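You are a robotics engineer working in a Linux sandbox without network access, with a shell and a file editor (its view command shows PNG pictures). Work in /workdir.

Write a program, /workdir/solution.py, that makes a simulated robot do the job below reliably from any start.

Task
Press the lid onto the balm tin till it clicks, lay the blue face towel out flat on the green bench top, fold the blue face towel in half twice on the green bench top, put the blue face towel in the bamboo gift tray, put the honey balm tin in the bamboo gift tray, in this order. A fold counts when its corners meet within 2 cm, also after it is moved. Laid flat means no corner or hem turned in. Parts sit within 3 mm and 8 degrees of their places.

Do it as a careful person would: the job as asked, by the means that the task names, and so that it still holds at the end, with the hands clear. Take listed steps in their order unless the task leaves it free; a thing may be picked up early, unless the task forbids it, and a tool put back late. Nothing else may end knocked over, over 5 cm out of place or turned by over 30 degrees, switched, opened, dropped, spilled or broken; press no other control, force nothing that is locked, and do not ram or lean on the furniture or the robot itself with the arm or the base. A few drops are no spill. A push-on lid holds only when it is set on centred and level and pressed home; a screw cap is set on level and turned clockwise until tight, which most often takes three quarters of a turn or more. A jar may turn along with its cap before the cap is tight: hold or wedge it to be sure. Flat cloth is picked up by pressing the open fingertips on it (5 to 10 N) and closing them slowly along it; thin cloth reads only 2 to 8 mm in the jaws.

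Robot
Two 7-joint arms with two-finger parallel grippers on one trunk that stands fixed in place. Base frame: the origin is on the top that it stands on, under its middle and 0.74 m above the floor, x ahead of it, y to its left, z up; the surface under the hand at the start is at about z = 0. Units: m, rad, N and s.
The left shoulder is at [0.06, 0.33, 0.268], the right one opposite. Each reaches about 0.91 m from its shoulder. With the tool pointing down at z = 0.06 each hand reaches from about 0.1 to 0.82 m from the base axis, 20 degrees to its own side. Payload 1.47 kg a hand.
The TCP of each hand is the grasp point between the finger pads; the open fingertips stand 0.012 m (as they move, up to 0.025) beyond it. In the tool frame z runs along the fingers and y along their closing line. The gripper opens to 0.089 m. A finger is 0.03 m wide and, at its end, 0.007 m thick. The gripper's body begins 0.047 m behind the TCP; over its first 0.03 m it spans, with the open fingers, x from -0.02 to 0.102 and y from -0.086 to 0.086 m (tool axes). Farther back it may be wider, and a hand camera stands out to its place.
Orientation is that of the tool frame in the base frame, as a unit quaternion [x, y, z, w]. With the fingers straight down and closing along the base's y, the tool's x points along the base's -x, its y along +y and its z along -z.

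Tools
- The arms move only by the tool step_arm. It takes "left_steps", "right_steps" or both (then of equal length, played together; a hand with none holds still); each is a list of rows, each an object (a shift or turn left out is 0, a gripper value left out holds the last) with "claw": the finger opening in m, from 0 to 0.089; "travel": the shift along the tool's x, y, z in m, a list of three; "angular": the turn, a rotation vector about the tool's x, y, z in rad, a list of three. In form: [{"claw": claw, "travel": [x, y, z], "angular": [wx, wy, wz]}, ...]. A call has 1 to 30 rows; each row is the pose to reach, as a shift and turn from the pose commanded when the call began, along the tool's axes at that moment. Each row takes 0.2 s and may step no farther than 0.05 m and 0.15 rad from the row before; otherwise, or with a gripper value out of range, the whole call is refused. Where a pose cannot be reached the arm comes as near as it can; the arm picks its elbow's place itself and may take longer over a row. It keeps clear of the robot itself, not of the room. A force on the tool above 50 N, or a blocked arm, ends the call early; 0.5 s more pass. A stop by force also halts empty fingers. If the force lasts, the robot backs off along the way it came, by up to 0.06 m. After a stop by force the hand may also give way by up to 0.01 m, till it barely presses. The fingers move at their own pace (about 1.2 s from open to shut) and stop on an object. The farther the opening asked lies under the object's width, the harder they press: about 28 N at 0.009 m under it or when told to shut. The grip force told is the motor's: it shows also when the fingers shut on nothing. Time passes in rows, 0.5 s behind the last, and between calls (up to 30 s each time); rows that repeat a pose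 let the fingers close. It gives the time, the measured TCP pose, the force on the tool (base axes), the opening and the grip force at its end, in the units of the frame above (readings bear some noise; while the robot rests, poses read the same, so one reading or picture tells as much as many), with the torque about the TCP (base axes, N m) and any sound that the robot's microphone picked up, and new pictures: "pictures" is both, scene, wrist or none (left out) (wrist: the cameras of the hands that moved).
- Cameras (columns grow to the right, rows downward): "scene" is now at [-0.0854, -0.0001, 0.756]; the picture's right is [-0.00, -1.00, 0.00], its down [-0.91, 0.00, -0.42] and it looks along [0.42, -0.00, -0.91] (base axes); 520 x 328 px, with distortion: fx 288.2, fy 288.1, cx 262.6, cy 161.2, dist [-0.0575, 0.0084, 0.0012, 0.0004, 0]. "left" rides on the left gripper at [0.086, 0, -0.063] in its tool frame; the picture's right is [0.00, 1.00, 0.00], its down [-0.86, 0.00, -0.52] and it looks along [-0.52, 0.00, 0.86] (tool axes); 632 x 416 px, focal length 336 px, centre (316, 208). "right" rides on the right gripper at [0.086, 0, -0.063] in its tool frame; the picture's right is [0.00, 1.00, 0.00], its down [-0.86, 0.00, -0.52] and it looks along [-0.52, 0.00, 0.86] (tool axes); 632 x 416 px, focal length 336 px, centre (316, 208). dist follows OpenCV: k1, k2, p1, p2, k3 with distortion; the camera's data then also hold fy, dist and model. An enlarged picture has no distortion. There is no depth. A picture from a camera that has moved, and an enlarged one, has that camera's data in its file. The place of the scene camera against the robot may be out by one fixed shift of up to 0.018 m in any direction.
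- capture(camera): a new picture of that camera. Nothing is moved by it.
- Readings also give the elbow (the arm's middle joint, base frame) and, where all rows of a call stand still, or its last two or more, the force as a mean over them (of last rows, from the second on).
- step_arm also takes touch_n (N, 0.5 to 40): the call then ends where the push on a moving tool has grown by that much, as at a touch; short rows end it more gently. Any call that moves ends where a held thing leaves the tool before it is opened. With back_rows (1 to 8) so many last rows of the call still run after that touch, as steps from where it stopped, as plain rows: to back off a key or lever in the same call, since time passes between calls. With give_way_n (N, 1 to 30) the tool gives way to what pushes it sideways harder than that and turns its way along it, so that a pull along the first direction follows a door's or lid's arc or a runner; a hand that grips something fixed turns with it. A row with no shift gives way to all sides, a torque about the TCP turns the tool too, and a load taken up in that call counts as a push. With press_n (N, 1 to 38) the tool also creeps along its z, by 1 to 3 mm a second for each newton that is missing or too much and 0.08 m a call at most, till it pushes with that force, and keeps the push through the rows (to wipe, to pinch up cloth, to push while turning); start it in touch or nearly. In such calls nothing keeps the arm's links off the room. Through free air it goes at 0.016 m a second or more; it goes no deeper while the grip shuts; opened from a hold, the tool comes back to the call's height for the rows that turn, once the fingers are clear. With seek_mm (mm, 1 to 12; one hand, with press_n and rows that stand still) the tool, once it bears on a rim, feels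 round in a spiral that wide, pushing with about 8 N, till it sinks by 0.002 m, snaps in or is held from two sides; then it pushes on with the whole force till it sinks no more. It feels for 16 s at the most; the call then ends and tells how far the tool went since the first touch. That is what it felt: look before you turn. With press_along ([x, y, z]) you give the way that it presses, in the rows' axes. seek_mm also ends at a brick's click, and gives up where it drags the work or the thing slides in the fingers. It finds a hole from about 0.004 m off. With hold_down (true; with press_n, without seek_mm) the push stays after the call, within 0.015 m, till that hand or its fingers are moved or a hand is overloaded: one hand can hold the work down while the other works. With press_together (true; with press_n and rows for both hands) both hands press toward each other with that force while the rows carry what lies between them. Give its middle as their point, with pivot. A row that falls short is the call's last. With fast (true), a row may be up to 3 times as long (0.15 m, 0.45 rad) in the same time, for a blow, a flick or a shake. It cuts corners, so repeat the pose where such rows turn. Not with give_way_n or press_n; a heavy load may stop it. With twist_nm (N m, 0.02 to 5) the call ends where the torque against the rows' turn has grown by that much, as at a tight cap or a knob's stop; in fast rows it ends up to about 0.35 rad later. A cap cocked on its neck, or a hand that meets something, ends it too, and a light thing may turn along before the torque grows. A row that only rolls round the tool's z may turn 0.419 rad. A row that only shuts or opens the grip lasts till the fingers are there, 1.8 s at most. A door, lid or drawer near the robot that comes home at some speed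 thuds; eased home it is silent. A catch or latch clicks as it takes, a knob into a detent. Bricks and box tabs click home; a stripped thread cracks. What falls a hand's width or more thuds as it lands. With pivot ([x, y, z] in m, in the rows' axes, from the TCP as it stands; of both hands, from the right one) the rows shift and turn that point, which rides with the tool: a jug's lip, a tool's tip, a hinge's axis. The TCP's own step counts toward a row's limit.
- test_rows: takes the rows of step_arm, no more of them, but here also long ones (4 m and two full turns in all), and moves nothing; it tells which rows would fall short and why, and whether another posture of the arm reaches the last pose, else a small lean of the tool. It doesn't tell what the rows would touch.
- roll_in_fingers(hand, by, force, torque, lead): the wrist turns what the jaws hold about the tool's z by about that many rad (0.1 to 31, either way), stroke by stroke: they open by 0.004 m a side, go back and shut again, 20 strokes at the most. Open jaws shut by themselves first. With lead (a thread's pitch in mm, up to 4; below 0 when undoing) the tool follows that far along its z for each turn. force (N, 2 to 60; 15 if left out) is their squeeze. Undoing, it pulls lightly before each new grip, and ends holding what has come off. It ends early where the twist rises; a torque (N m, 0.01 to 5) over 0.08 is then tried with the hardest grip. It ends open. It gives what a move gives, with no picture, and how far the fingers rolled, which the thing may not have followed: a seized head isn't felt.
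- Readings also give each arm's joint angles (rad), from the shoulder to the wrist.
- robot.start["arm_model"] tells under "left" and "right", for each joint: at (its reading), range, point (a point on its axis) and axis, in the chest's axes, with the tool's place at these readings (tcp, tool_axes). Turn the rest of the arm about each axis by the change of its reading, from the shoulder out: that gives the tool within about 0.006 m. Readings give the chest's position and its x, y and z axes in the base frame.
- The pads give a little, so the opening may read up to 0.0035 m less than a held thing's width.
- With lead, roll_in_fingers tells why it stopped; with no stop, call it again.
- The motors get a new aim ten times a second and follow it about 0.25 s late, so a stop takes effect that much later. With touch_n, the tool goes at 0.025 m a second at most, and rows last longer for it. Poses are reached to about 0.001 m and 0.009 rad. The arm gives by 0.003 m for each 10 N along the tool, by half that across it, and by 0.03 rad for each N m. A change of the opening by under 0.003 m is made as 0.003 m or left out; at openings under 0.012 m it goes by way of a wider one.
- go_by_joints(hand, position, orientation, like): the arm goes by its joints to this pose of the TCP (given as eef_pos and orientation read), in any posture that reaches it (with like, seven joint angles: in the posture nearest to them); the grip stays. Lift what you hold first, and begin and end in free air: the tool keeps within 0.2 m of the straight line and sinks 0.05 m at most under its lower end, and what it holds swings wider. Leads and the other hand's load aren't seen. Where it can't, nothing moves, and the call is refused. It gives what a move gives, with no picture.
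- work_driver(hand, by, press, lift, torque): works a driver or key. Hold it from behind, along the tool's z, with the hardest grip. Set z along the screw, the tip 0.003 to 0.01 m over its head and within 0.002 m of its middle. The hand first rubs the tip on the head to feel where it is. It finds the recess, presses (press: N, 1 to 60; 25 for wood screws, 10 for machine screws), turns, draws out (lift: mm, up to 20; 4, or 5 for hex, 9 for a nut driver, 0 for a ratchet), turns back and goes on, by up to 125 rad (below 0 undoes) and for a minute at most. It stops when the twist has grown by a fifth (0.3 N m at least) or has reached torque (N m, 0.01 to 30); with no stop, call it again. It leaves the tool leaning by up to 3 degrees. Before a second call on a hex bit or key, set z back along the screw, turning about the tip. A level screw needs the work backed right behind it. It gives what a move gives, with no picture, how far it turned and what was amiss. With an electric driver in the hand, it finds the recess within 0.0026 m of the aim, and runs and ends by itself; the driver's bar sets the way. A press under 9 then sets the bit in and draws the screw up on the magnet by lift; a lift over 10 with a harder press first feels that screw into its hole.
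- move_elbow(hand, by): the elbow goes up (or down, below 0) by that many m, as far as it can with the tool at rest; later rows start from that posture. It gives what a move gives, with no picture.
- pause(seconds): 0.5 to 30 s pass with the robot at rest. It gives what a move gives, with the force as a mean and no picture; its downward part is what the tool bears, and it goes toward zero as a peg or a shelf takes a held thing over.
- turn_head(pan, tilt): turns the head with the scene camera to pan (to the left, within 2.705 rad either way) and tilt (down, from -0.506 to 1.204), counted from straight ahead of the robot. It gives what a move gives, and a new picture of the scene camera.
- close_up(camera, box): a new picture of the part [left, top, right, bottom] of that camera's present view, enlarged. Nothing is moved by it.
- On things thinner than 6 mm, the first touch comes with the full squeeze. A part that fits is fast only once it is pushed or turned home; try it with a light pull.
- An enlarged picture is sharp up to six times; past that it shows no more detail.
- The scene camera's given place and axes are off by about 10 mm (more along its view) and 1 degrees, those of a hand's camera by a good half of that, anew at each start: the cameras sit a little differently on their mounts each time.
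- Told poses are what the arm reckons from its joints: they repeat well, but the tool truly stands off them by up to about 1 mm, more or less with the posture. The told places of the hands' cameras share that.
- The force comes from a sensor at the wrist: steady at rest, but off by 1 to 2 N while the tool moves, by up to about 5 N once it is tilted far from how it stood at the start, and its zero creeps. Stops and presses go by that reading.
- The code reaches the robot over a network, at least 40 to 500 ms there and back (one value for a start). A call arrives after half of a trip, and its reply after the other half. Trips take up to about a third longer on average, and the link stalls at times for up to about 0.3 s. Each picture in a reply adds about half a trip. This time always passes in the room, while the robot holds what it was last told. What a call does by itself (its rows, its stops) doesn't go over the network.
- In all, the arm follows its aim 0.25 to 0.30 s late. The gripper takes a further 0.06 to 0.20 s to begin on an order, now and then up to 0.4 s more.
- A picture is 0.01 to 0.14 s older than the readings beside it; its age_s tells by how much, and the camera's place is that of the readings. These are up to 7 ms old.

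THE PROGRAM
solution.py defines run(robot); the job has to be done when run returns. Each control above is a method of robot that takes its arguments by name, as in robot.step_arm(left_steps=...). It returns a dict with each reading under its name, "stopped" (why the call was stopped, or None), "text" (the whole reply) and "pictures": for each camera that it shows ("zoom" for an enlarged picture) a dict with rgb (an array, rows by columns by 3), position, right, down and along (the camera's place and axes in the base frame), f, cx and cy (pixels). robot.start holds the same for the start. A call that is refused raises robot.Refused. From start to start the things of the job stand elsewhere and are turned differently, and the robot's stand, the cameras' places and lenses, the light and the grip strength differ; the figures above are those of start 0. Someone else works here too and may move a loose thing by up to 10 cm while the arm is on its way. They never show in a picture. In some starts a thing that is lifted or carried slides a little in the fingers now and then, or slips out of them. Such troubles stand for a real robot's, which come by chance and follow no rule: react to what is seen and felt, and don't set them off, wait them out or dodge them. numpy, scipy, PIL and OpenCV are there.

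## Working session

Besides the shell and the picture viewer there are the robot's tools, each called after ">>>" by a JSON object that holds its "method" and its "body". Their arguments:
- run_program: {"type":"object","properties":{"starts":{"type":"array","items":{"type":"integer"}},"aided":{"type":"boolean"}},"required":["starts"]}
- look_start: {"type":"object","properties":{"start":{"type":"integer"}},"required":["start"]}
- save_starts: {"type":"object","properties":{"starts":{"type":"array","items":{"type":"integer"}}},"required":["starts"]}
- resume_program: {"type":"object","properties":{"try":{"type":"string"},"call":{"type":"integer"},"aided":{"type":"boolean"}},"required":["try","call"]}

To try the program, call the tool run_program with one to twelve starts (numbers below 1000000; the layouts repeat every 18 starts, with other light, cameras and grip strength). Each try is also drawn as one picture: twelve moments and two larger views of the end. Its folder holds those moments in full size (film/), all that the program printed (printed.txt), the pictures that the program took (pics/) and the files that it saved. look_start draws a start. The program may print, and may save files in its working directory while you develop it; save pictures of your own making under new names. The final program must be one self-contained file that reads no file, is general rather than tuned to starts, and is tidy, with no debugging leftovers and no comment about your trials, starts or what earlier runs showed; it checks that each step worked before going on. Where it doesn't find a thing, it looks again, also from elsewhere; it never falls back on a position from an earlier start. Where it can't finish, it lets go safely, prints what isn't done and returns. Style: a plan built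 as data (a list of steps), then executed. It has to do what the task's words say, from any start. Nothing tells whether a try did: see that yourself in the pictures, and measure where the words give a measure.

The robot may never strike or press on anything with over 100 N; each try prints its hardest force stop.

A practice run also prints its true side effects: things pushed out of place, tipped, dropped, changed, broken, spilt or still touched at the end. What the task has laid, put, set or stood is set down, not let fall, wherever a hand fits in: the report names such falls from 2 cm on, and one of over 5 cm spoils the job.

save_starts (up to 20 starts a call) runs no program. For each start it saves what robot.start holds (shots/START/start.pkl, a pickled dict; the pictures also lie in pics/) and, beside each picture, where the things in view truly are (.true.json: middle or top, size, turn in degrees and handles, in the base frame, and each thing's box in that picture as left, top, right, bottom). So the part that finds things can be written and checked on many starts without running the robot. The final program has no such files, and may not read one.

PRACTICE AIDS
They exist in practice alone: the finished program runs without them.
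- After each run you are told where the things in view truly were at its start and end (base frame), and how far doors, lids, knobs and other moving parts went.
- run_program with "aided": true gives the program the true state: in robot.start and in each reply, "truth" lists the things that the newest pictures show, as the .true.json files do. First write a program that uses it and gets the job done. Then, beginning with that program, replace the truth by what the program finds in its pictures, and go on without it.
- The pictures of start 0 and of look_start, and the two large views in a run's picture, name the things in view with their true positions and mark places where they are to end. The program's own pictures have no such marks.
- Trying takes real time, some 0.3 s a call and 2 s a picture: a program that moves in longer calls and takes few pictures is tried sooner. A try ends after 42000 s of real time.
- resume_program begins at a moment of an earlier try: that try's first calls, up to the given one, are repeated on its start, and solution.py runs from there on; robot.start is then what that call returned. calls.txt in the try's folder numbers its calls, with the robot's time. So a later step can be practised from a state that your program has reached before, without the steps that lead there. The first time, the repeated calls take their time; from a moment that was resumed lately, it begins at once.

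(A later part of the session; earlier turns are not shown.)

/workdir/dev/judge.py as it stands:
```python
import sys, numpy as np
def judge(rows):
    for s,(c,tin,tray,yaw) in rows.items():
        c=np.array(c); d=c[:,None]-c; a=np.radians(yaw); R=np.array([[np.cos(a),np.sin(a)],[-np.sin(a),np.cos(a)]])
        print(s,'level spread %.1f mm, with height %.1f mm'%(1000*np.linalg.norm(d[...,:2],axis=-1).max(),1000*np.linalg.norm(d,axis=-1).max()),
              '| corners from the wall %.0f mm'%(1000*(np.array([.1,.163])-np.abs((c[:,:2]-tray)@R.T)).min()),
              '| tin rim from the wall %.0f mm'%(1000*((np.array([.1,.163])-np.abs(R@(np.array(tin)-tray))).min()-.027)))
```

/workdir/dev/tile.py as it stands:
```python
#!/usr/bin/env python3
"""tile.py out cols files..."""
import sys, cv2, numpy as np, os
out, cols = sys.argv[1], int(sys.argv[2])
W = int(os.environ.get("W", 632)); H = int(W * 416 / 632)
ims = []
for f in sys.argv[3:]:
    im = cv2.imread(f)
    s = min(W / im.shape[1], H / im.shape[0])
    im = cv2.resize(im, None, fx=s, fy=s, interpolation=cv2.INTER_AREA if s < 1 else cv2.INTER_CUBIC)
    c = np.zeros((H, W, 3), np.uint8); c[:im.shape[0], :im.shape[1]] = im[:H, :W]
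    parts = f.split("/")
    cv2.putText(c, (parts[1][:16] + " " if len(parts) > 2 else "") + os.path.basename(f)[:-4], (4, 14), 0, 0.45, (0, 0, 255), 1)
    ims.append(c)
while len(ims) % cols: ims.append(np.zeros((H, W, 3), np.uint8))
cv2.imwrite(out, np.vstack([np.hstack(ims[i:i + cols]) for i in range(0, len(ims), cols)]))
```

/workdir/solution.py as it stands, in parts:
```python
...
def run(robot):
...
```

View /workdir/v/a.png

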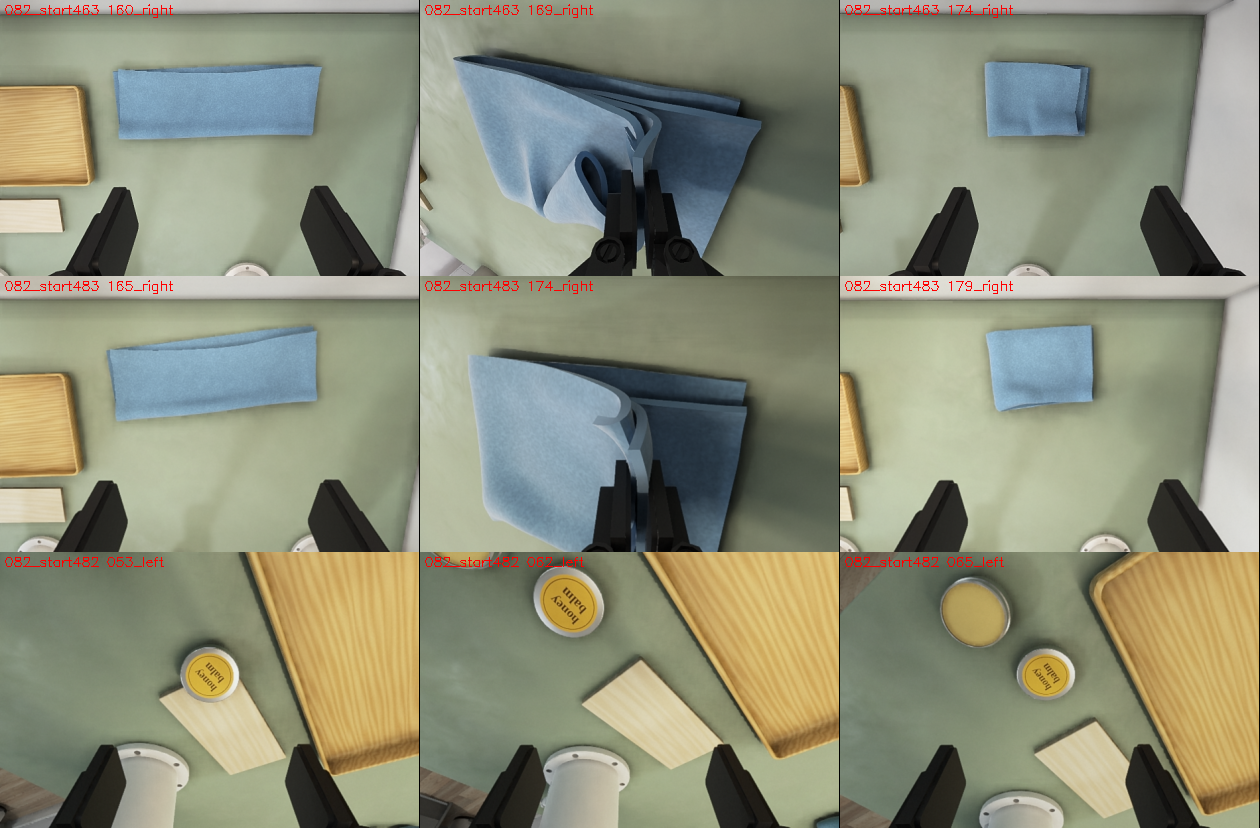

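>>> {"method": "run_program", "body": {"starts": [486,487,488,489,490,491,492,493,494,495,496,497]}}

```text
start 486: the program ran to its end; ended at 595 s after 246 calls; force stops 0; side effects: none; picture: runs/083_start486/film.png
truly, at the start (base frame, m): balm tin lid middle [0.208, 0.346, 0.013], turned -105.0 degrees; blue face towel middle [0.337, -0.326, 0.02], its own corners [[0.337, -0.219, 0.017], [0.42, -0.267, 0.003], [0.398, -0.281, 0.028], [0.184, -0.374, 0.004]], 27% lying open; green bench top top [0.314, 0.005, 0.0], turned -90.0 degrees; bamboo gift tray inside top [0.465, 0.284, 0.005], turned -8.0 degrees; honey balm tin middle [0.287, 0.231, 0.022], turned 96.0 degrees; bamboo gift tray middle [0.465, 0.284, 0.014], turned -8.0 degrees; balm board middle [0.257, 0.3, 0.005], turned -90.0 degrees
truly, at the end (base frame, m): balm tin lid middle [0.484, 0.402, 0.027], turned -9.0 degrees; blue face towel middle [0.47, 0.263, 0.019], its own corners [[0.533, 0.173, 0.015], [0.537, 0.157, 0.013], [0.543, 0.173, 0.03], [0.542, 0.17, 0.02]], 25% lying open; green bench top top [0.314, 0.005, 0.0], turned -90.0 degrees; bamboo gift tray inside top [0.465, 0.284, 0.005], turned -8.0 degrees; honey balm tin middle [0.484, 0.402, 0.018], turned -132.0 degrees; balm board middle [0.257, 0.301, 0.005], turned -90.0 degrees; bamboo gift tray middle [0.465, 0.284, 0.014], turned -8.0 degrees
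find the bench's edges and the tray
stand the tin on the bench
set the lid on the tin
press the lid till it clicks
set the tin out of the towel's way
lay the towel out flat
lay the towel out flat
lay the towel out flat
lay the towel out flat
lay the towel out flat
lay the towel out flat
fold the towel in half
fold the towel in half again
put the towel in the tray
put the tin in the tray
take the hands clear
The job is done.

start 487: the program ran to its end; ended at 363 s after 173 calls; force stops 0; side effects: none; picture: runs/083_start487/film.png
truly, at the start (base frame, m): balm tin lid middle [0.097, 0.176, 0.006], turned -11.0 degrees; blue face towel middle [0.435, -0.24, 0.02], its own corners [[0.42, -0.137, 0.019], [0.509, -0.172, 0.003], [0.487, -0.183, 0.029], [0.297, -0.32, 0.003]], 26% lying open; green bench top top [0.314, 0.005, 0.0], turned -90.0 degrees; bamboo gift tray inside top [0.475, 0.335, 0.005], turned -9.0 degrees; honey balm tin middle [0.286, 0.235, 0.022], turned 45.0 degrees; bamboo gift tray middle [0.475, 0.335, 0.014], turned -9.0 degrees; balm board middle [0.257, 0.3, 0.005], turned -90.0 degrees
truly, at the end (base frame, m): balm tin lid middle [0.495, 0.457, 0.027], turned 138.0 degrees; blue face towel middle [0.472, 0.313, 0.018], its own corners [[0.533, 0.208, 0.031], [0.535, 0.207, 0.018], [0.535, 0.209, 0.012], [0.536, 0.221, 0.008]], 25% lying open; green bench top top [0.314, 0.005, 0.0], turned -90.0 degrees; bamboo gift tray inside top [0.475, 0.335, 0.005], turned -9.0 degrees; honey balm tin middle [0.495, 0.457, 0.018], turned 148.0 degrees; bamboo gift tray middle [0.475, 0.335, 0.014], turned -9.0 degrees; balm board middle [0.257, 0.3, 0.005], turned -90.0 degrees
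find the bench's edges and the tray
stand the tin on the bench
set the lid on the tin
press the lid till it clicks
set the tin out of the towel's way
lay the towel out flat
lay the towel out flat
fold the towel in half
fold the towel in half again
put the towel in the tray
put the tin in the tray
take the hands clear
The job is done.

start 488: the program ran to its end; ended at 408 s after 184 calls; force stops 0; side effects: none; picture: runs/083_start488/film.png
truly, at the start (base frame, m): balm tin lid middle [0.195, 0.453, 0.006], turned -119.0 degrees; blue face towel middle [0.338, -0.289, 0.02], its own corners [[0.335, -0.178, 0.015], [0.415, -0.23, 0.003], [0.403, -0.247, 0.022], [0.181, -0.332, 0.004]], 27% lying open; green bench top top [0.315, 0.005, 0.0], turned -90.0 degrees; bamboo gift tray inside top [0.459, 0.331, 0.005], turned -6.0 degrees; honey balm tin middle [0.235, 0.341, 0.022], turned -33.0 degrees
truly, at the end (base frame, m): balm tin lid middle [0.475, 0.455, 0.027], turned -95.0 degrees; blue face towel middle [0.463, 0.314, 0.018], its own corners [[0.538, 0.217, 0.033], [0.535, 0.218, 0.022], [0.539, 0.221, 0.017], [0.538, 0.227, 0.01]], 25% lying open; green bench top top [0.315, 0.005, 0.0], turned -90.0 degrees; bamboo gift tray inside top [0.459, 0.331, 0.005], turned -6.0 degrees; honey balm tin middle [0.475, 0.455, 0.018], turned 55.0 degrees; bamboo gift tray middle [0.459, 0.331, 0.014], turned -6.0 degrees; balm board middle [0.257, 0.3, 0.005], turned -90.0 degrees
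find the bench's edges and the tray
stand the tin on the bench
set the lid on the tin
press the lid till it clicks
set the tin out of the towel's way
lay the towel out flat
lay the towel out flat
lay the towel out flat
fold the towel in half
fold the towel in half again
put the towel in the tray
put the tin in the tray
take the hands clear
The job is done.

start 489: the program ran to its end; ended at 418 s after 209 calls; force stops 0; side effects: none; picture: runs/083_start489/film.png
truly, at the start (base frame, m): balm tin lid middle [0.151, 0.538, 0.006], turned -61.0 degrees; blue face towel middle [0.414, -0.185, 0.02], its own corners [[0.368, -0.078, 0.007], [0.47, -0.101, 0.003], [0.469, -0.121, 0.003], [0.298, -0.256, 0.003]], 28% lying open; green bench top top [0.314, 0.105, 0.0], turned -90.0 degrees; bamboo gift tray inside top [0.464, 0.383, 0.005], turned 6.0 degrees; honey balm tin middle [0.227, 0.342, 0.022], turned -132.0 degrees
truly, at the end (base frame, m): balm tin lid middle [0.449, 0.507, 0.027], turned -47.0 degrees; blue face towel middle [0.471, 0.367, 0.018], its own corners [[0.562, 0.286, 0.033], [0.565, 0.291, 0.022], [0.563, 0.29, 0.016], [0.563, 0.298, 0.01]], 24% lying open; green bench top top [0.314, 0.105, 0.0], turned -90.0 degrees; bamboo gift tray inside top [0.464, 0.383, 0.005], turned 6.0 degrees; honey balm tin middle [0.449, 0.507, 0.018], turned -57.0 degrees; balm board middle [0.257, 0.4, 0.005], turned -90.0 degrees; bamboo gift tray middle [0.464, 0.383, 0.014], turned 6.0 degrees
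find the bench's edges and the tray
stand the tin on the bench
set the lid on the tin
press the lid till it clicks
set the tin out of the towel's way
lay the towel out flat
lay the towel out flat
fold the towel in half
fold the towel in half again
put the towel in the tray
put the tin in the tray
take the hands clear
The job is done.

start 490: the program ran to its end; ended at 417 s after 209 calls; force stops 0; side effects: none; picture: runs/083_start490/film.png
truly, at the start (base frame, m): balm tin lid middle [0.255, 0.294, 0.012], turned 72.0 degrees; blue face towel middle [0.386, -0.237, 0.02], its own corners [[0.382, -0.125, 0.013], [0.464, -0.176, 0.003], [0.451, -0.198, 0.027], [0.234, -0.271, 0.003]], 27% lying open; green bench top top [0.314, 0.105, 0.0], turned -90.0 degrees; bamboo gift tray inside top [0.474, 0.399, 0.005], turned -8.0 degrees; honey balm tin middle [0.19, 0.369, 0.021], turned 156.0 degrees; balm board middle [0.241, 0.38, 0.005], turned -98.0 degrees; bamboo gift tray middle [0.474, 0.399, 0.014], turned -8.0 degrees
truly, at the end (base frame, m): balm tin lid middle [0.489, 0.513, 0.027], turned -123.0 degrees; blue face towel middle [0.466, 0.371, 0.019], its own corners [[0.524, 0.275, 0.034], [0.523, 0.263, 0.023], [0.525, 0.266, 0.017], [0.526, 0.27, 0.009]], 24% lying open; green bench top top [0.314, 0.105, 0.0], turned -90.0 degrees; bamboo gift tray inside top [0.474, 0.399, 0.005], turned -8.0 degrees; honey balm tin middle [0.489, 0.513, 0.018], turned -107.0 degrees; bamboo gift tray middle [0.474, 0.399, 0.014], turned -8.0 degrees; balm board middle [0.241, 0.38, 0.005], turned -98.0 degrees
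find the bench's edges and the tray
stand the tin on the bench
set the lid on the tin
press the lid till it clicks
set the tin out of the towel's way
lay the towel out flat
lay the towel out flat
fold the towel in half
fold the towel in half again
put the towel in the tray
put the tin in the tray
take the hands clear
The job is done.

start 491: the program ran to its end; ended at 467 s after 241 calls; force stops 0; side effects: none; picture: runs/083_start491/film.png
truly, at the start (base frame, m): balm tin lid middle [0.23, 0.472, 0.014], turned -87.0 degrees; blue face towel middle [0.325, -0.163, 0.02], its own corners [[0.272, -0.07, 0.012], [0.372, -0.077, 0.003], [0.352, -0.094, 0.022], [0.222, -0.278, 0.003]], 26% lying open; green bench top top [0.315, 0.105, 0.0], turned -90.0 degrees; bamboo gift tray inside top [0.457, 0.433, 0.005], turned 4.0 degrees; honey balm tin middle [0.293, 0.352, 0.022], turned 100.0 degrees
truly, at the end (base frame, m): balm tin lid middle [0.448, 0.553, 0.027], turned -84.0 degrees; blue face towel middle [0.46, 0.408, 0.018], its own corners [[0.54, 0.312, 0.02], [0.535, 0.311, 0.033], [0.535, 0.32, 0.008], [0.532, 0.314, 0.015]], 25% lying open; green bench top top [0.315, 0.105, 0.0], turned -90.0 degrees; bamboo gift tray inside top [0.457, 0.433, 0.005], turned 4.0 degrees; honey balm tin middle [0.448, 0.553, 0.018], turned -152.0 degrees; bamboo gift tray middle [0.457, 0.433, 0.014], turned 4.0 degrees; balm board middle [0.257, 0.395, 0.005], turned -90.0 degrees
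find the bench's edges and the tray
stand the tin on the bench
set the lid on the tin
  trouble: the left hand holds neither tin nor lid
set the lid on the tin
press the lid till it clicks
set the tin out of the towel's way
lay the towel out flat
lay the towel out flat
lay the towel out flat
fold the towel in half
fold the towel in half again
put the towel in the tray
put the tin in the tray
take the hands clear
The job is done.

start 492: the program ran to its end; ended at 506 s after 257 calls; force stops 0; side effects: none; picture: runs/083_start492/film.png
truly, at the start (base frame, m): balm tin lid middle [0.065, 0.177, 0.006], turned -65.0 degrees; blue face towel middle [0.399, -0.428, 0.021], its own corners [[0.403, -0.318, 0.02], [0.484, -0.372, 0.003], [0.468, -0.394, 0.016], [0.244, -0.464, 0.003]], 27% lying open; green bench top top [0.315, -0.195, 0.0], turned -90.0 degrees; bamboo gift tray inside top [0.475, 0.096, 0.005], turned -4.0 degrees; honey balm tin middle [0.29, -0.011, 0.021], turned -138.0 degrees; bamboo gift tray middle [0.475, 0.096, 0.014], turned -4.0 degrees; balm board middle [0.241, 0.071, 0.005], turned -78.0 degrees
truly, at the end (base frame, m): balm tin lid middle [0.483, 0.22, 0.027], turned -90.0 degrees; blue face towel middle [0.477, 0.074, 0.018], its own corners [[0.548, -0.022, 0.036], [0.552, -0.02, 0.022], [0.551, -0.024, 0.016], [0.553, -0.012, 0.008]], 25% lying open; green bench top top [0.315, -0.195, 0.0], turned -90.0 degrees; bamboo gift tray inside top [0.475, 0.096, 0.005], turned -4.0 degrees; honey balm tin middle [0.483, 0.22, 0.018], turned -158.0 degrees
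find the bench's edges and the tray
stand the tin on the bench
set the lid on the tin
press the lid till it clicks
set the tin out of the towel's way
lay the towel out flat
lay the towel out flat
lay the towel out flat
lay the towel out flat
fold the towel in half
fold the towel in half again
put the towel in the tray
put the tin in the tray
take the hands clear
The job is done.

start 493: the program ran to its end; ended at 542 s after 255 calls; force stops 0; side effects: none; picture: runs/083_start493/film.png
truly, at the start (base frame, m): balm tin lid middle [0.168, 0.187, 0.006], turned -87.0 degrees; blue face towel middle [0.432, -0.245, 0.022], its own corners [[0.398, -0.141, 0.003], [0.491, -0.169, 0.003], [0.466, -0.198, 0.025], [0.316, -0.304, 0.003]], 26% lying open; green bench top top [0.315, 0.005, 0.0], turned -90.0 degrees; bamboo gift tray inside top [0.445, 0.305, 0.005], turned -2.0 degrees; honey balm tin middle [0.224, 0.378, 0.022], turned 24.0 degrees; bamboo gift tray middle [0.445, 0.305, 0.014], turned -2.0 degrees; balm board middle [0.257, 0.3, 0.005], turned -90.0 degrees
truly, at the end (base frame, m): balm tin lid middle [0.455, 0.431, 0.027], turned 169.0 degrees; blue face towel middle [0.45, 0.295, 0.018], its own corners [[0.515, 0.195, 0.033], [0.522, 0.196, 0.024], [0.524, 0.197, 0.016], [0.524, 0.205, 0.01]], 25% lying open; green bench top top [0.315, 0.005, 0.0], turned -90.0 degrees; bamboo gift tray inside top [0.445, 0.305, 0.005], turned -2.0 degrees; honey balm tin middle [0.455, 0.431, 0.018], turned -97.0 degrees; bamboo gift tray middle [0.445, 0.305, 0.014], turned -2.0 degrees; balm board middle [0.257, 0.3, 0.005], turned -90.0 degrees
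find the bench's edges and the tray
stand the tin on the bench
set the lid on the tin
press the lid till it clicks
set the tin out of the towel's way
lay the towel out flat
lay the towel out flat
lay the towel out flat
lay the towel out flat
lay the towel out flat
lay the towel out flat
fold the towel in half
fold the towel in half again
put the towel in the tray
put the tin in the tray
  trouble: stopped in row 3 (left hand): the held thing left the tool; the commanded pose is now the measured one
put the tin in the tray
take the hands clear
The job is done.

start 494: the program ran to its end; ended at 505 s after 236 calls; force stops 0; side effects: none; picture: runs/083_start494/film.png
truly, at the start (base frame, m): balm tin lid middle [-0.006, 0.209, 0.006], turned 130.0 degrees; blue face towel middle [0.296, -0.32, 0.021], its own corners [[0.267, -0.212, 0.003], [0.364, -0.243, 0.003], [0.333, -0.261, 0.011], [0.166, -0.358, 0.014]], 26% lying open; green bench top top [0.215, -0.095, 0.0], turned -90.0 degrees; bamboo gift tray inside top [0.373, 0.223, 0.005], turned -2.0 degrees; honey balm tin middle [0.194, 0.184, 0.022], turned -73.0 degrees; bamboo gift tray middle [0.373, 0.223, 0.014], turned -2.0 degrees; balm board middle [0.157, 0.2, 0.005], turned -90.0 degrees
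truly, at the end (base frame, m): balm tin lid middle [0.38, 0.348, 0.027], turned 11.0 degrees; blue face towel middle [0.38, 0.204, 0.019], its own corners [[0.463, 0.121, 0.009], [0.463, 0.121, 0.016], [0.466, 0.116, 0.021], [0.462, 0.122, 0.034]], 25% lying open; green bench top top [0.215, -0.095, 0.0], turned -90.0 degrees; bamboo gift tray inside top [0.373, 0.223, 0.005], turned -2.0 degrees; honey balm tin middle [0.38, 0.348, 0.018], turned 106.0 degrees; bamboo gift tray middle [0.373, 0.223, 0.014], turned -2.0 degrees; balm board middle [0.157, 0.2, 0.005], turned -90.0 degrees
find the bench's edges and the tray
stand the tin on the bench
set the lid on the tin
press the lid till it clicks
set the tin out of the towel's way
lay the towel out flat
lay the towel out flat
lay the towel out flat
lay the towel out flat
fold the towel in half
fold the towel in half again
put the towel in the tray
put the tin in the tray
take the hands clear
The job is done.

start 495: the program ran to its end; ended at 397 s after 187 calls; force stops 0; side effects: none; picture: runs/083_start495/film.png
truly, at the start (base frame, m): balm tin lid middle [0.227, 0.445, 0.006], turned 51.0 degrees; blue face towel middle [0.317, -0.307, 0.021], its own corners [[0.266, -0.216, 0.025], [0.366, -0.219, 0.003], [0.339, -0.244, 0.011], [0.2, -0.409, 0.004]], 27% lying open; green bench top top [0.315, 0.005, 0.0], turned -90.0 degrees; bamboo gift tray inside top [0.447, 0.288, 0.005], turned -5.0 degrees; honey balm tin middle [0.188, 0.271, 0.022], turned 55.0 degrees; bamboo gift tray middle [0.447, 0.288, 0.014], turned -5.0 degrees; balm board middle [0.229, 0.293, 0.005], turned -101.0 degrees
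truly, at the end (base frame, m): balm tin lid middle [0.462, 0.414, 0.027], turned 91.0 degrees; blue face towel middle [0.452, 0.271, 0.019], its own corners [[0.535, 0.179, 0.032], [0.531, 0.183, 0.021], [0.533, 0.182, 0.016], [0.534, 0.187, 0.01]], 25% lying open; green bench top top [0.315, 0.005, 0.0], turned -90.0 degrees; bamboo gift tray inside top [0.447, 0.288, 0.005], turned -5.0 degrees; honey balm tin middle [0.462, 0.414, 0.018], turned 138.0 degrees; bamboo gift tray middle [0.447, 0.288, 0.014], turned -5.0 degrees; balm board middle [0.233, 0.302, 0.005], turned -103.0 degrees
find the bench's edges and the tray
stand the tin on the bench
set the lid on the tin
press the lid till it clicks
set the tin out of the towel's way
lay the towel out flat
lay the towel out flat
lay the towel out flat
fold the towel in half
fold the towel in half again
put the towel in the tray
put the tin in the tray
take the hands clear
The job is done.

start 496: the program ran to its end; ended at 431 s after 230 calls; force stops 0; side effects: none; picture: runs/083_start496/film.png
truly, at the start (base frame, m): balm tin lid middle [0.165, 0.496, 0.006], turned 64.0 degrees; blue face towel middle [0.418, -0.145, 0.021], its own corners [[0.37, -0.051, 0.015], [0.466, -0.057, 0.003], [0.456, -0.074, 0.013], [0.312, -0.262, 0.003]], 26% lying open; green bench top top [0.314, 0.105, 0.0], turned -90.0 degrees; bamboo gift tray inside top [0.457, 0.434, 0.005], turned -1.0 degrees; honey balm tin middle [0.298, 0.31, 0.021], turned 8.0 degrees
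truly, at the end (base frame, m): balm tin lid middle [0.458, 0.546, 0.027], turned 106.0 degrees; blue face towel middle [0.457, 0.401, 0.02], its own corners [[0.542, 0.317, 0.033], [0.533, 0.316, 0.022], [0.536, 0.311, 0.017], [0.538, 0.313, 0.01]], 24% lying open; green bench top top [0.314, 0.105, 0.0], turned -90.0 degrees; honey balm tin middle [0.458, 0.546, 0.018], turned -123.0 degrees; bamboo gift tray middle [0.457, 0.434, 0.014], turned -1.0 degrees; balm board middle [0.257, 0.4, 0.005], turned -90.0 degrees
find the bench's edges and the tray
stand the tin on the bench
set the lid on the tin
  trouble: stopped in row 7 (left hand): the held thing left the tool; the commanded pose is now the measured one
set the lid on the tin
press the lid till it clicks
set the tin out of the towel's way
lay the towel out flat
lay the towel out flat
fold the towel in half
fold the towel in half again
put the towel in the tray
put the tin in the tray
take the hands clear
The job is done.

start 497: the program ran to its end; ended at 391 s after 168 calls; force stops 0; side effects: none; picture: runs/083_start497/film.png
truly, at the start (base frame, m): balm tin lid middle [0.2, 0.346, 0.012], turned -168.0 degrees; blue face towel middle [0.423, -0.347, 0.021], its own corners [[0.429, -0.239, 0.017], [0.511, -0.291, 0.003], [0.494, -0.311, 0.015], [0.277, -0.379, 0.003]], 26% lying open; green bench top top [0.315, 0.005, 0.0], turned -90.0 degrees; bamboo gift tray inside top [0.476, 0.315, 0.005], turned -9.0 degrees; honey balm tin middle [0.252, 0.222, 0.022], turned -105.0 degrees; balm board middle [0.257, 0.3, 0.005], turned -90.0 degrees; bamboo gift tray middle [0.476, 0.315, 0.014], turned -9.0 degrees
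truly, at the end (base frame, m): balm tin lid middle [0.499, 0.438, 0.027], turned -115.0 degrees; blue face towel middle [0.476, 0.296, 0.019], its own corners [[0.553, 0.201, 0.031], [0.547, 0.202, 0.021], [0.547, 0.197, 0.015], [0.549, 0.202, 0.008]], 25% lying open; green bench top top [0.315, 0.005, 0.0], turned -90.0 degrees; bamboo gift tray inside top [0.476, 0.315, 0.005], turned -9.0 degrees; honey balm tin middle [0.499, 0.438, 0.018], turned 61.0 degrees; bamboo gift tray middle [0.476, 0.315, 0.014], turned -9.0 degrees; balm board middle [0.257, 0.3, 0.005], turned -90.0 degrees
find the bench's edges and the tray
stand the tin on the bench
set the lid on the tin
press the lid till it clicks
set the tin out of the towel's way
lay the towel out flat
lay the towel out flat
fold the towel in half
fold the towel in half again
put the towel in the tray
put the tin in the tray
take the hands clear
The job is done.
```

```bash
cd /workdir && cmp solution.py v/solution_081.py && cmp solution.py runs/083_start497/solution.py && echo same file && python3 - <<'EOF'
exec(open('/workdir/dev/judge.py').read())
judge({
486:([[0.533,0.173,0.015],[0.537,0.157,0.013],[0.543,0.173,0.03],[0.542,0.17,0.02]],[0.484,0.402],[0.465,0.284],-8),
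487:([[0.533,0.208,0.031],[0.535,0.207,0.018],[0.535,0.209,0.012],[0.536,0.221,0.008]],[0.495,0.457],[0.475,0.335],-9),
488:([[0.538,0.217,0.033],[0.535,0.218,0.022],[0.539,0.221,0.017],[0.538,0.227,0.01]],[0.475,0.455],[0.459,0.331],-6),
489:([[0.562,0.286,0.033],[0.565,0.291,0.022],[0.563,0.29,0.016],[0.563,0.298,0.01]],[0.449,0.507],[0.464,0.383],6),
490:([[0.524,0.275,0.034],[0.523,0.263,0.023],[0.525,0.266,0.017],[0.526,0.27,0.009]],[0.489,0.513],[0.474,0.399],-8),
491:([[0.54,0.312,0.02],[0.535,0.311,0.033],[0.535,0.32,0.008],[0.532,0.314,0.015]],[0.448,0.553],[0.457,0.433],4),
492:([[0.548,-0.022,0.036],[0.552,-0.02,0.022],[0.551,-0.024,0.016],[0.553,-0.012,0.008]],[0.483,0.22],[0.475,0.096],-4),
493:([[0.515,0.195,0.033],[0.522,0.196,0.024],[0.524,0.197,0.016],[0.524,0.205,0.01]],[0.455,0.431],[0.445,0.305],-2),
494:([[0.463,0.121,0.009],[0.463,0.121,0.016],[0.466,0.116,0.021],[0.462,0.122,0.034]],[0.38,0.348],[0.373,0.223],-2),
495:([[0.535,0.179,0.032],[0.531,0.183,0.021],[0.533,0.182,0.016],[0.534,0.187,0.01]],[0.462,0.414],[0.447,0.288],-5),
496:([[0.542,0.317,0.033],[0.533,0.316,0.022],[0.536,0.311,0.017],[0.538,0.313,0.01]],[0.458,0.546],[0.457,0.434],-1),
497:([[0.553,0.201,0.031],[0.547,0.202,0.021],[0.547,0.197,0.015],[0.549,0.202,0.008]],[0.499,0.438],[0.476,0.315],-9),
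})
EOF
python3 - <<'EOF'
import glob,json,subprocess,os
flat,once=[],[]
for s in range(486,498):
    r=sorted(glob.glob(f'/workdir/runs/083_start{s}/pics/*_right.png'))
    # from the end: pack look / folded twice, mid fold 2, corner look, folded once, mid fold 1, corner look, flat
    high=[f for f in r[1:] if json.load(open(f[:-3]+'json'))['position'][2]>0.44]
    flat.append(os.path.relpath(high[-3],'/workdir')); once.append(os.path.relpath(high[-2],'/workdir'))
subprocess.run(['python3','dev/tile.py','v/a.png','4']+flat+once,cwd='/workdir',env=dict(os.environ,W='316'))
EOF
grep -nE "open\(|truth|aided|TODO|debug|start [0-9]|batch|trial" solution.py
```

```text
same file
486 level spread 17.1 mm, with height 24.1 mm | corners from the wall 7 mm | tin rim from the wall 17 mm
487 level spread 14.0 mm, with height 26.6 mm | corners from the wall 21 mm | tin rim from the wall 12 mm
488 level spread 10.0 mm, with height 25.1 mm | corners from the wall 9 mm | tin rim from the wall 11 mm
489 level spread 12.0 mm, with height 26.0 mm | corners from the wall 9 mm | tin rim from the wall 11 mm
490 level spread 12.0 mm, with height 25.6 mm | corners from the wall 31 mm | tin rim from the wall 21 mm
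491 level spread 9.4 mm, with height 26.6 mm | corners from the wall 26 mm | tin rim from the wall 16 mm
492 level spread 12.2 mm, with height 30.1 mm | corners from the wall 15 mm | tin rim from the wall 12 mm
493 level spread 13.5 mm, with height 26.6 mm | corners from the wall 17 mm | tin rim from the wall 10 mm
494 level spread 7.2 mm, with height 25.0 mm | corners from the wall 3 mm | tin rim from the wall 11 mm
495 level spread 8.1 mm, with height 23.4 mm | corners from the wall 3 mm | tin rim from the wall 9 mm
496 level spread 9.1 mm, with height 23.7 mm | corners from the wall 13 mm | tin rim from the wall 24 mm
497 level spread 7.2 mm, with height 23.4 mm | corners from the wall 6 mm | tin rim from the wall 11 mm
```

View /workdir/v/a.png

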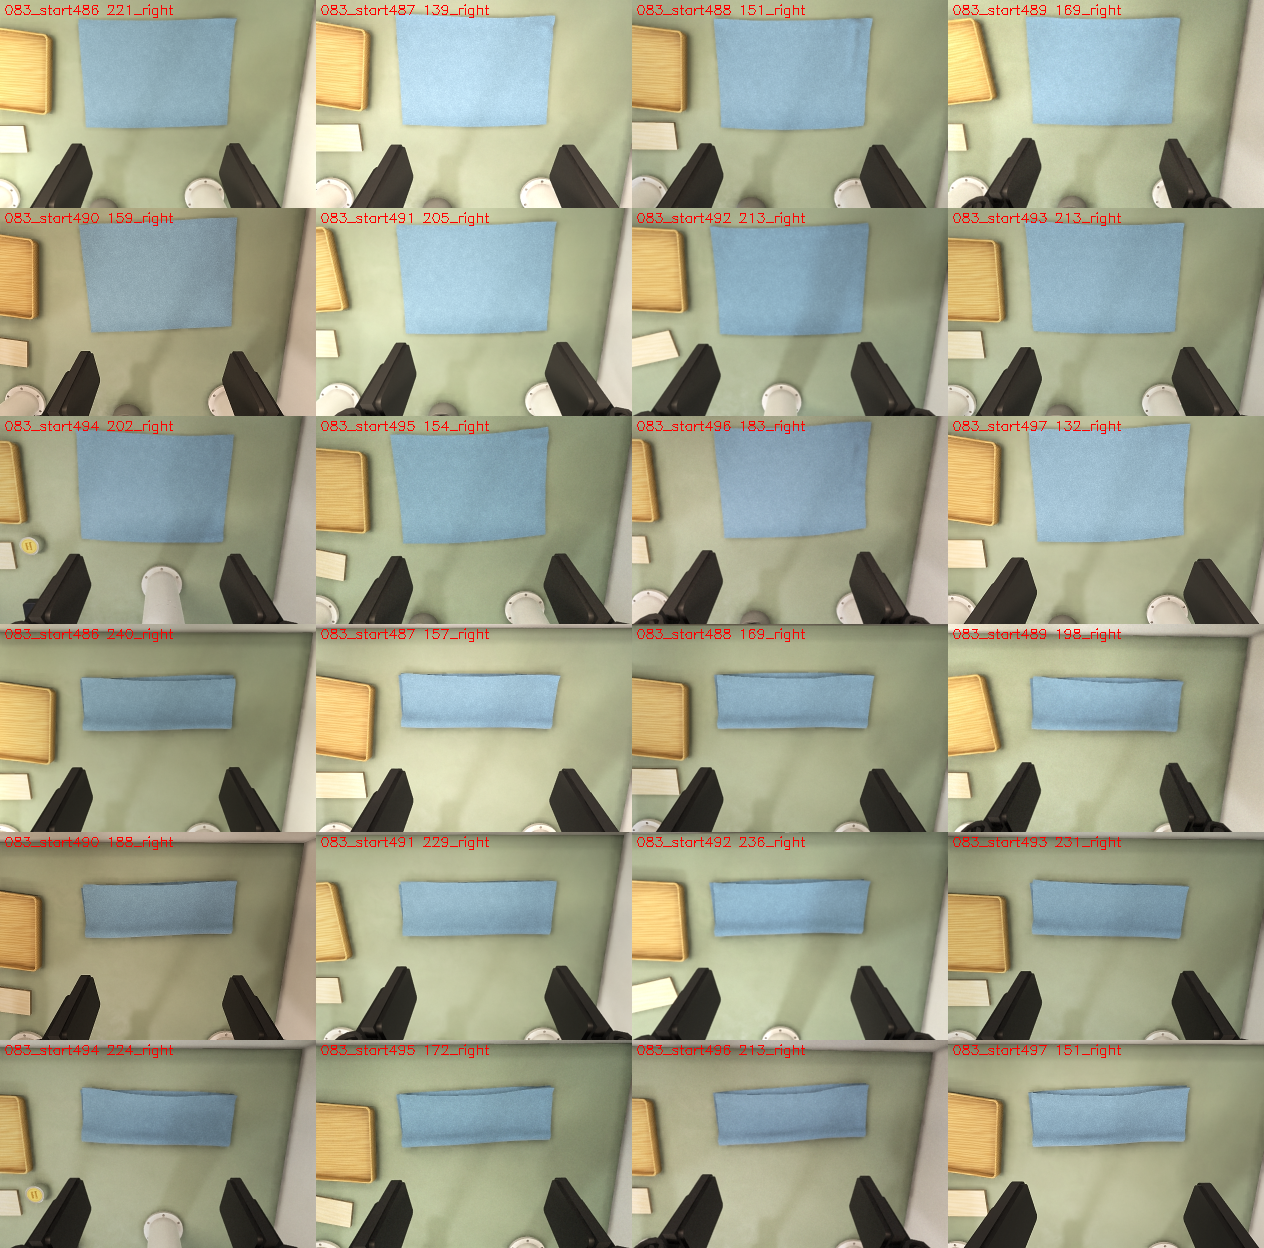

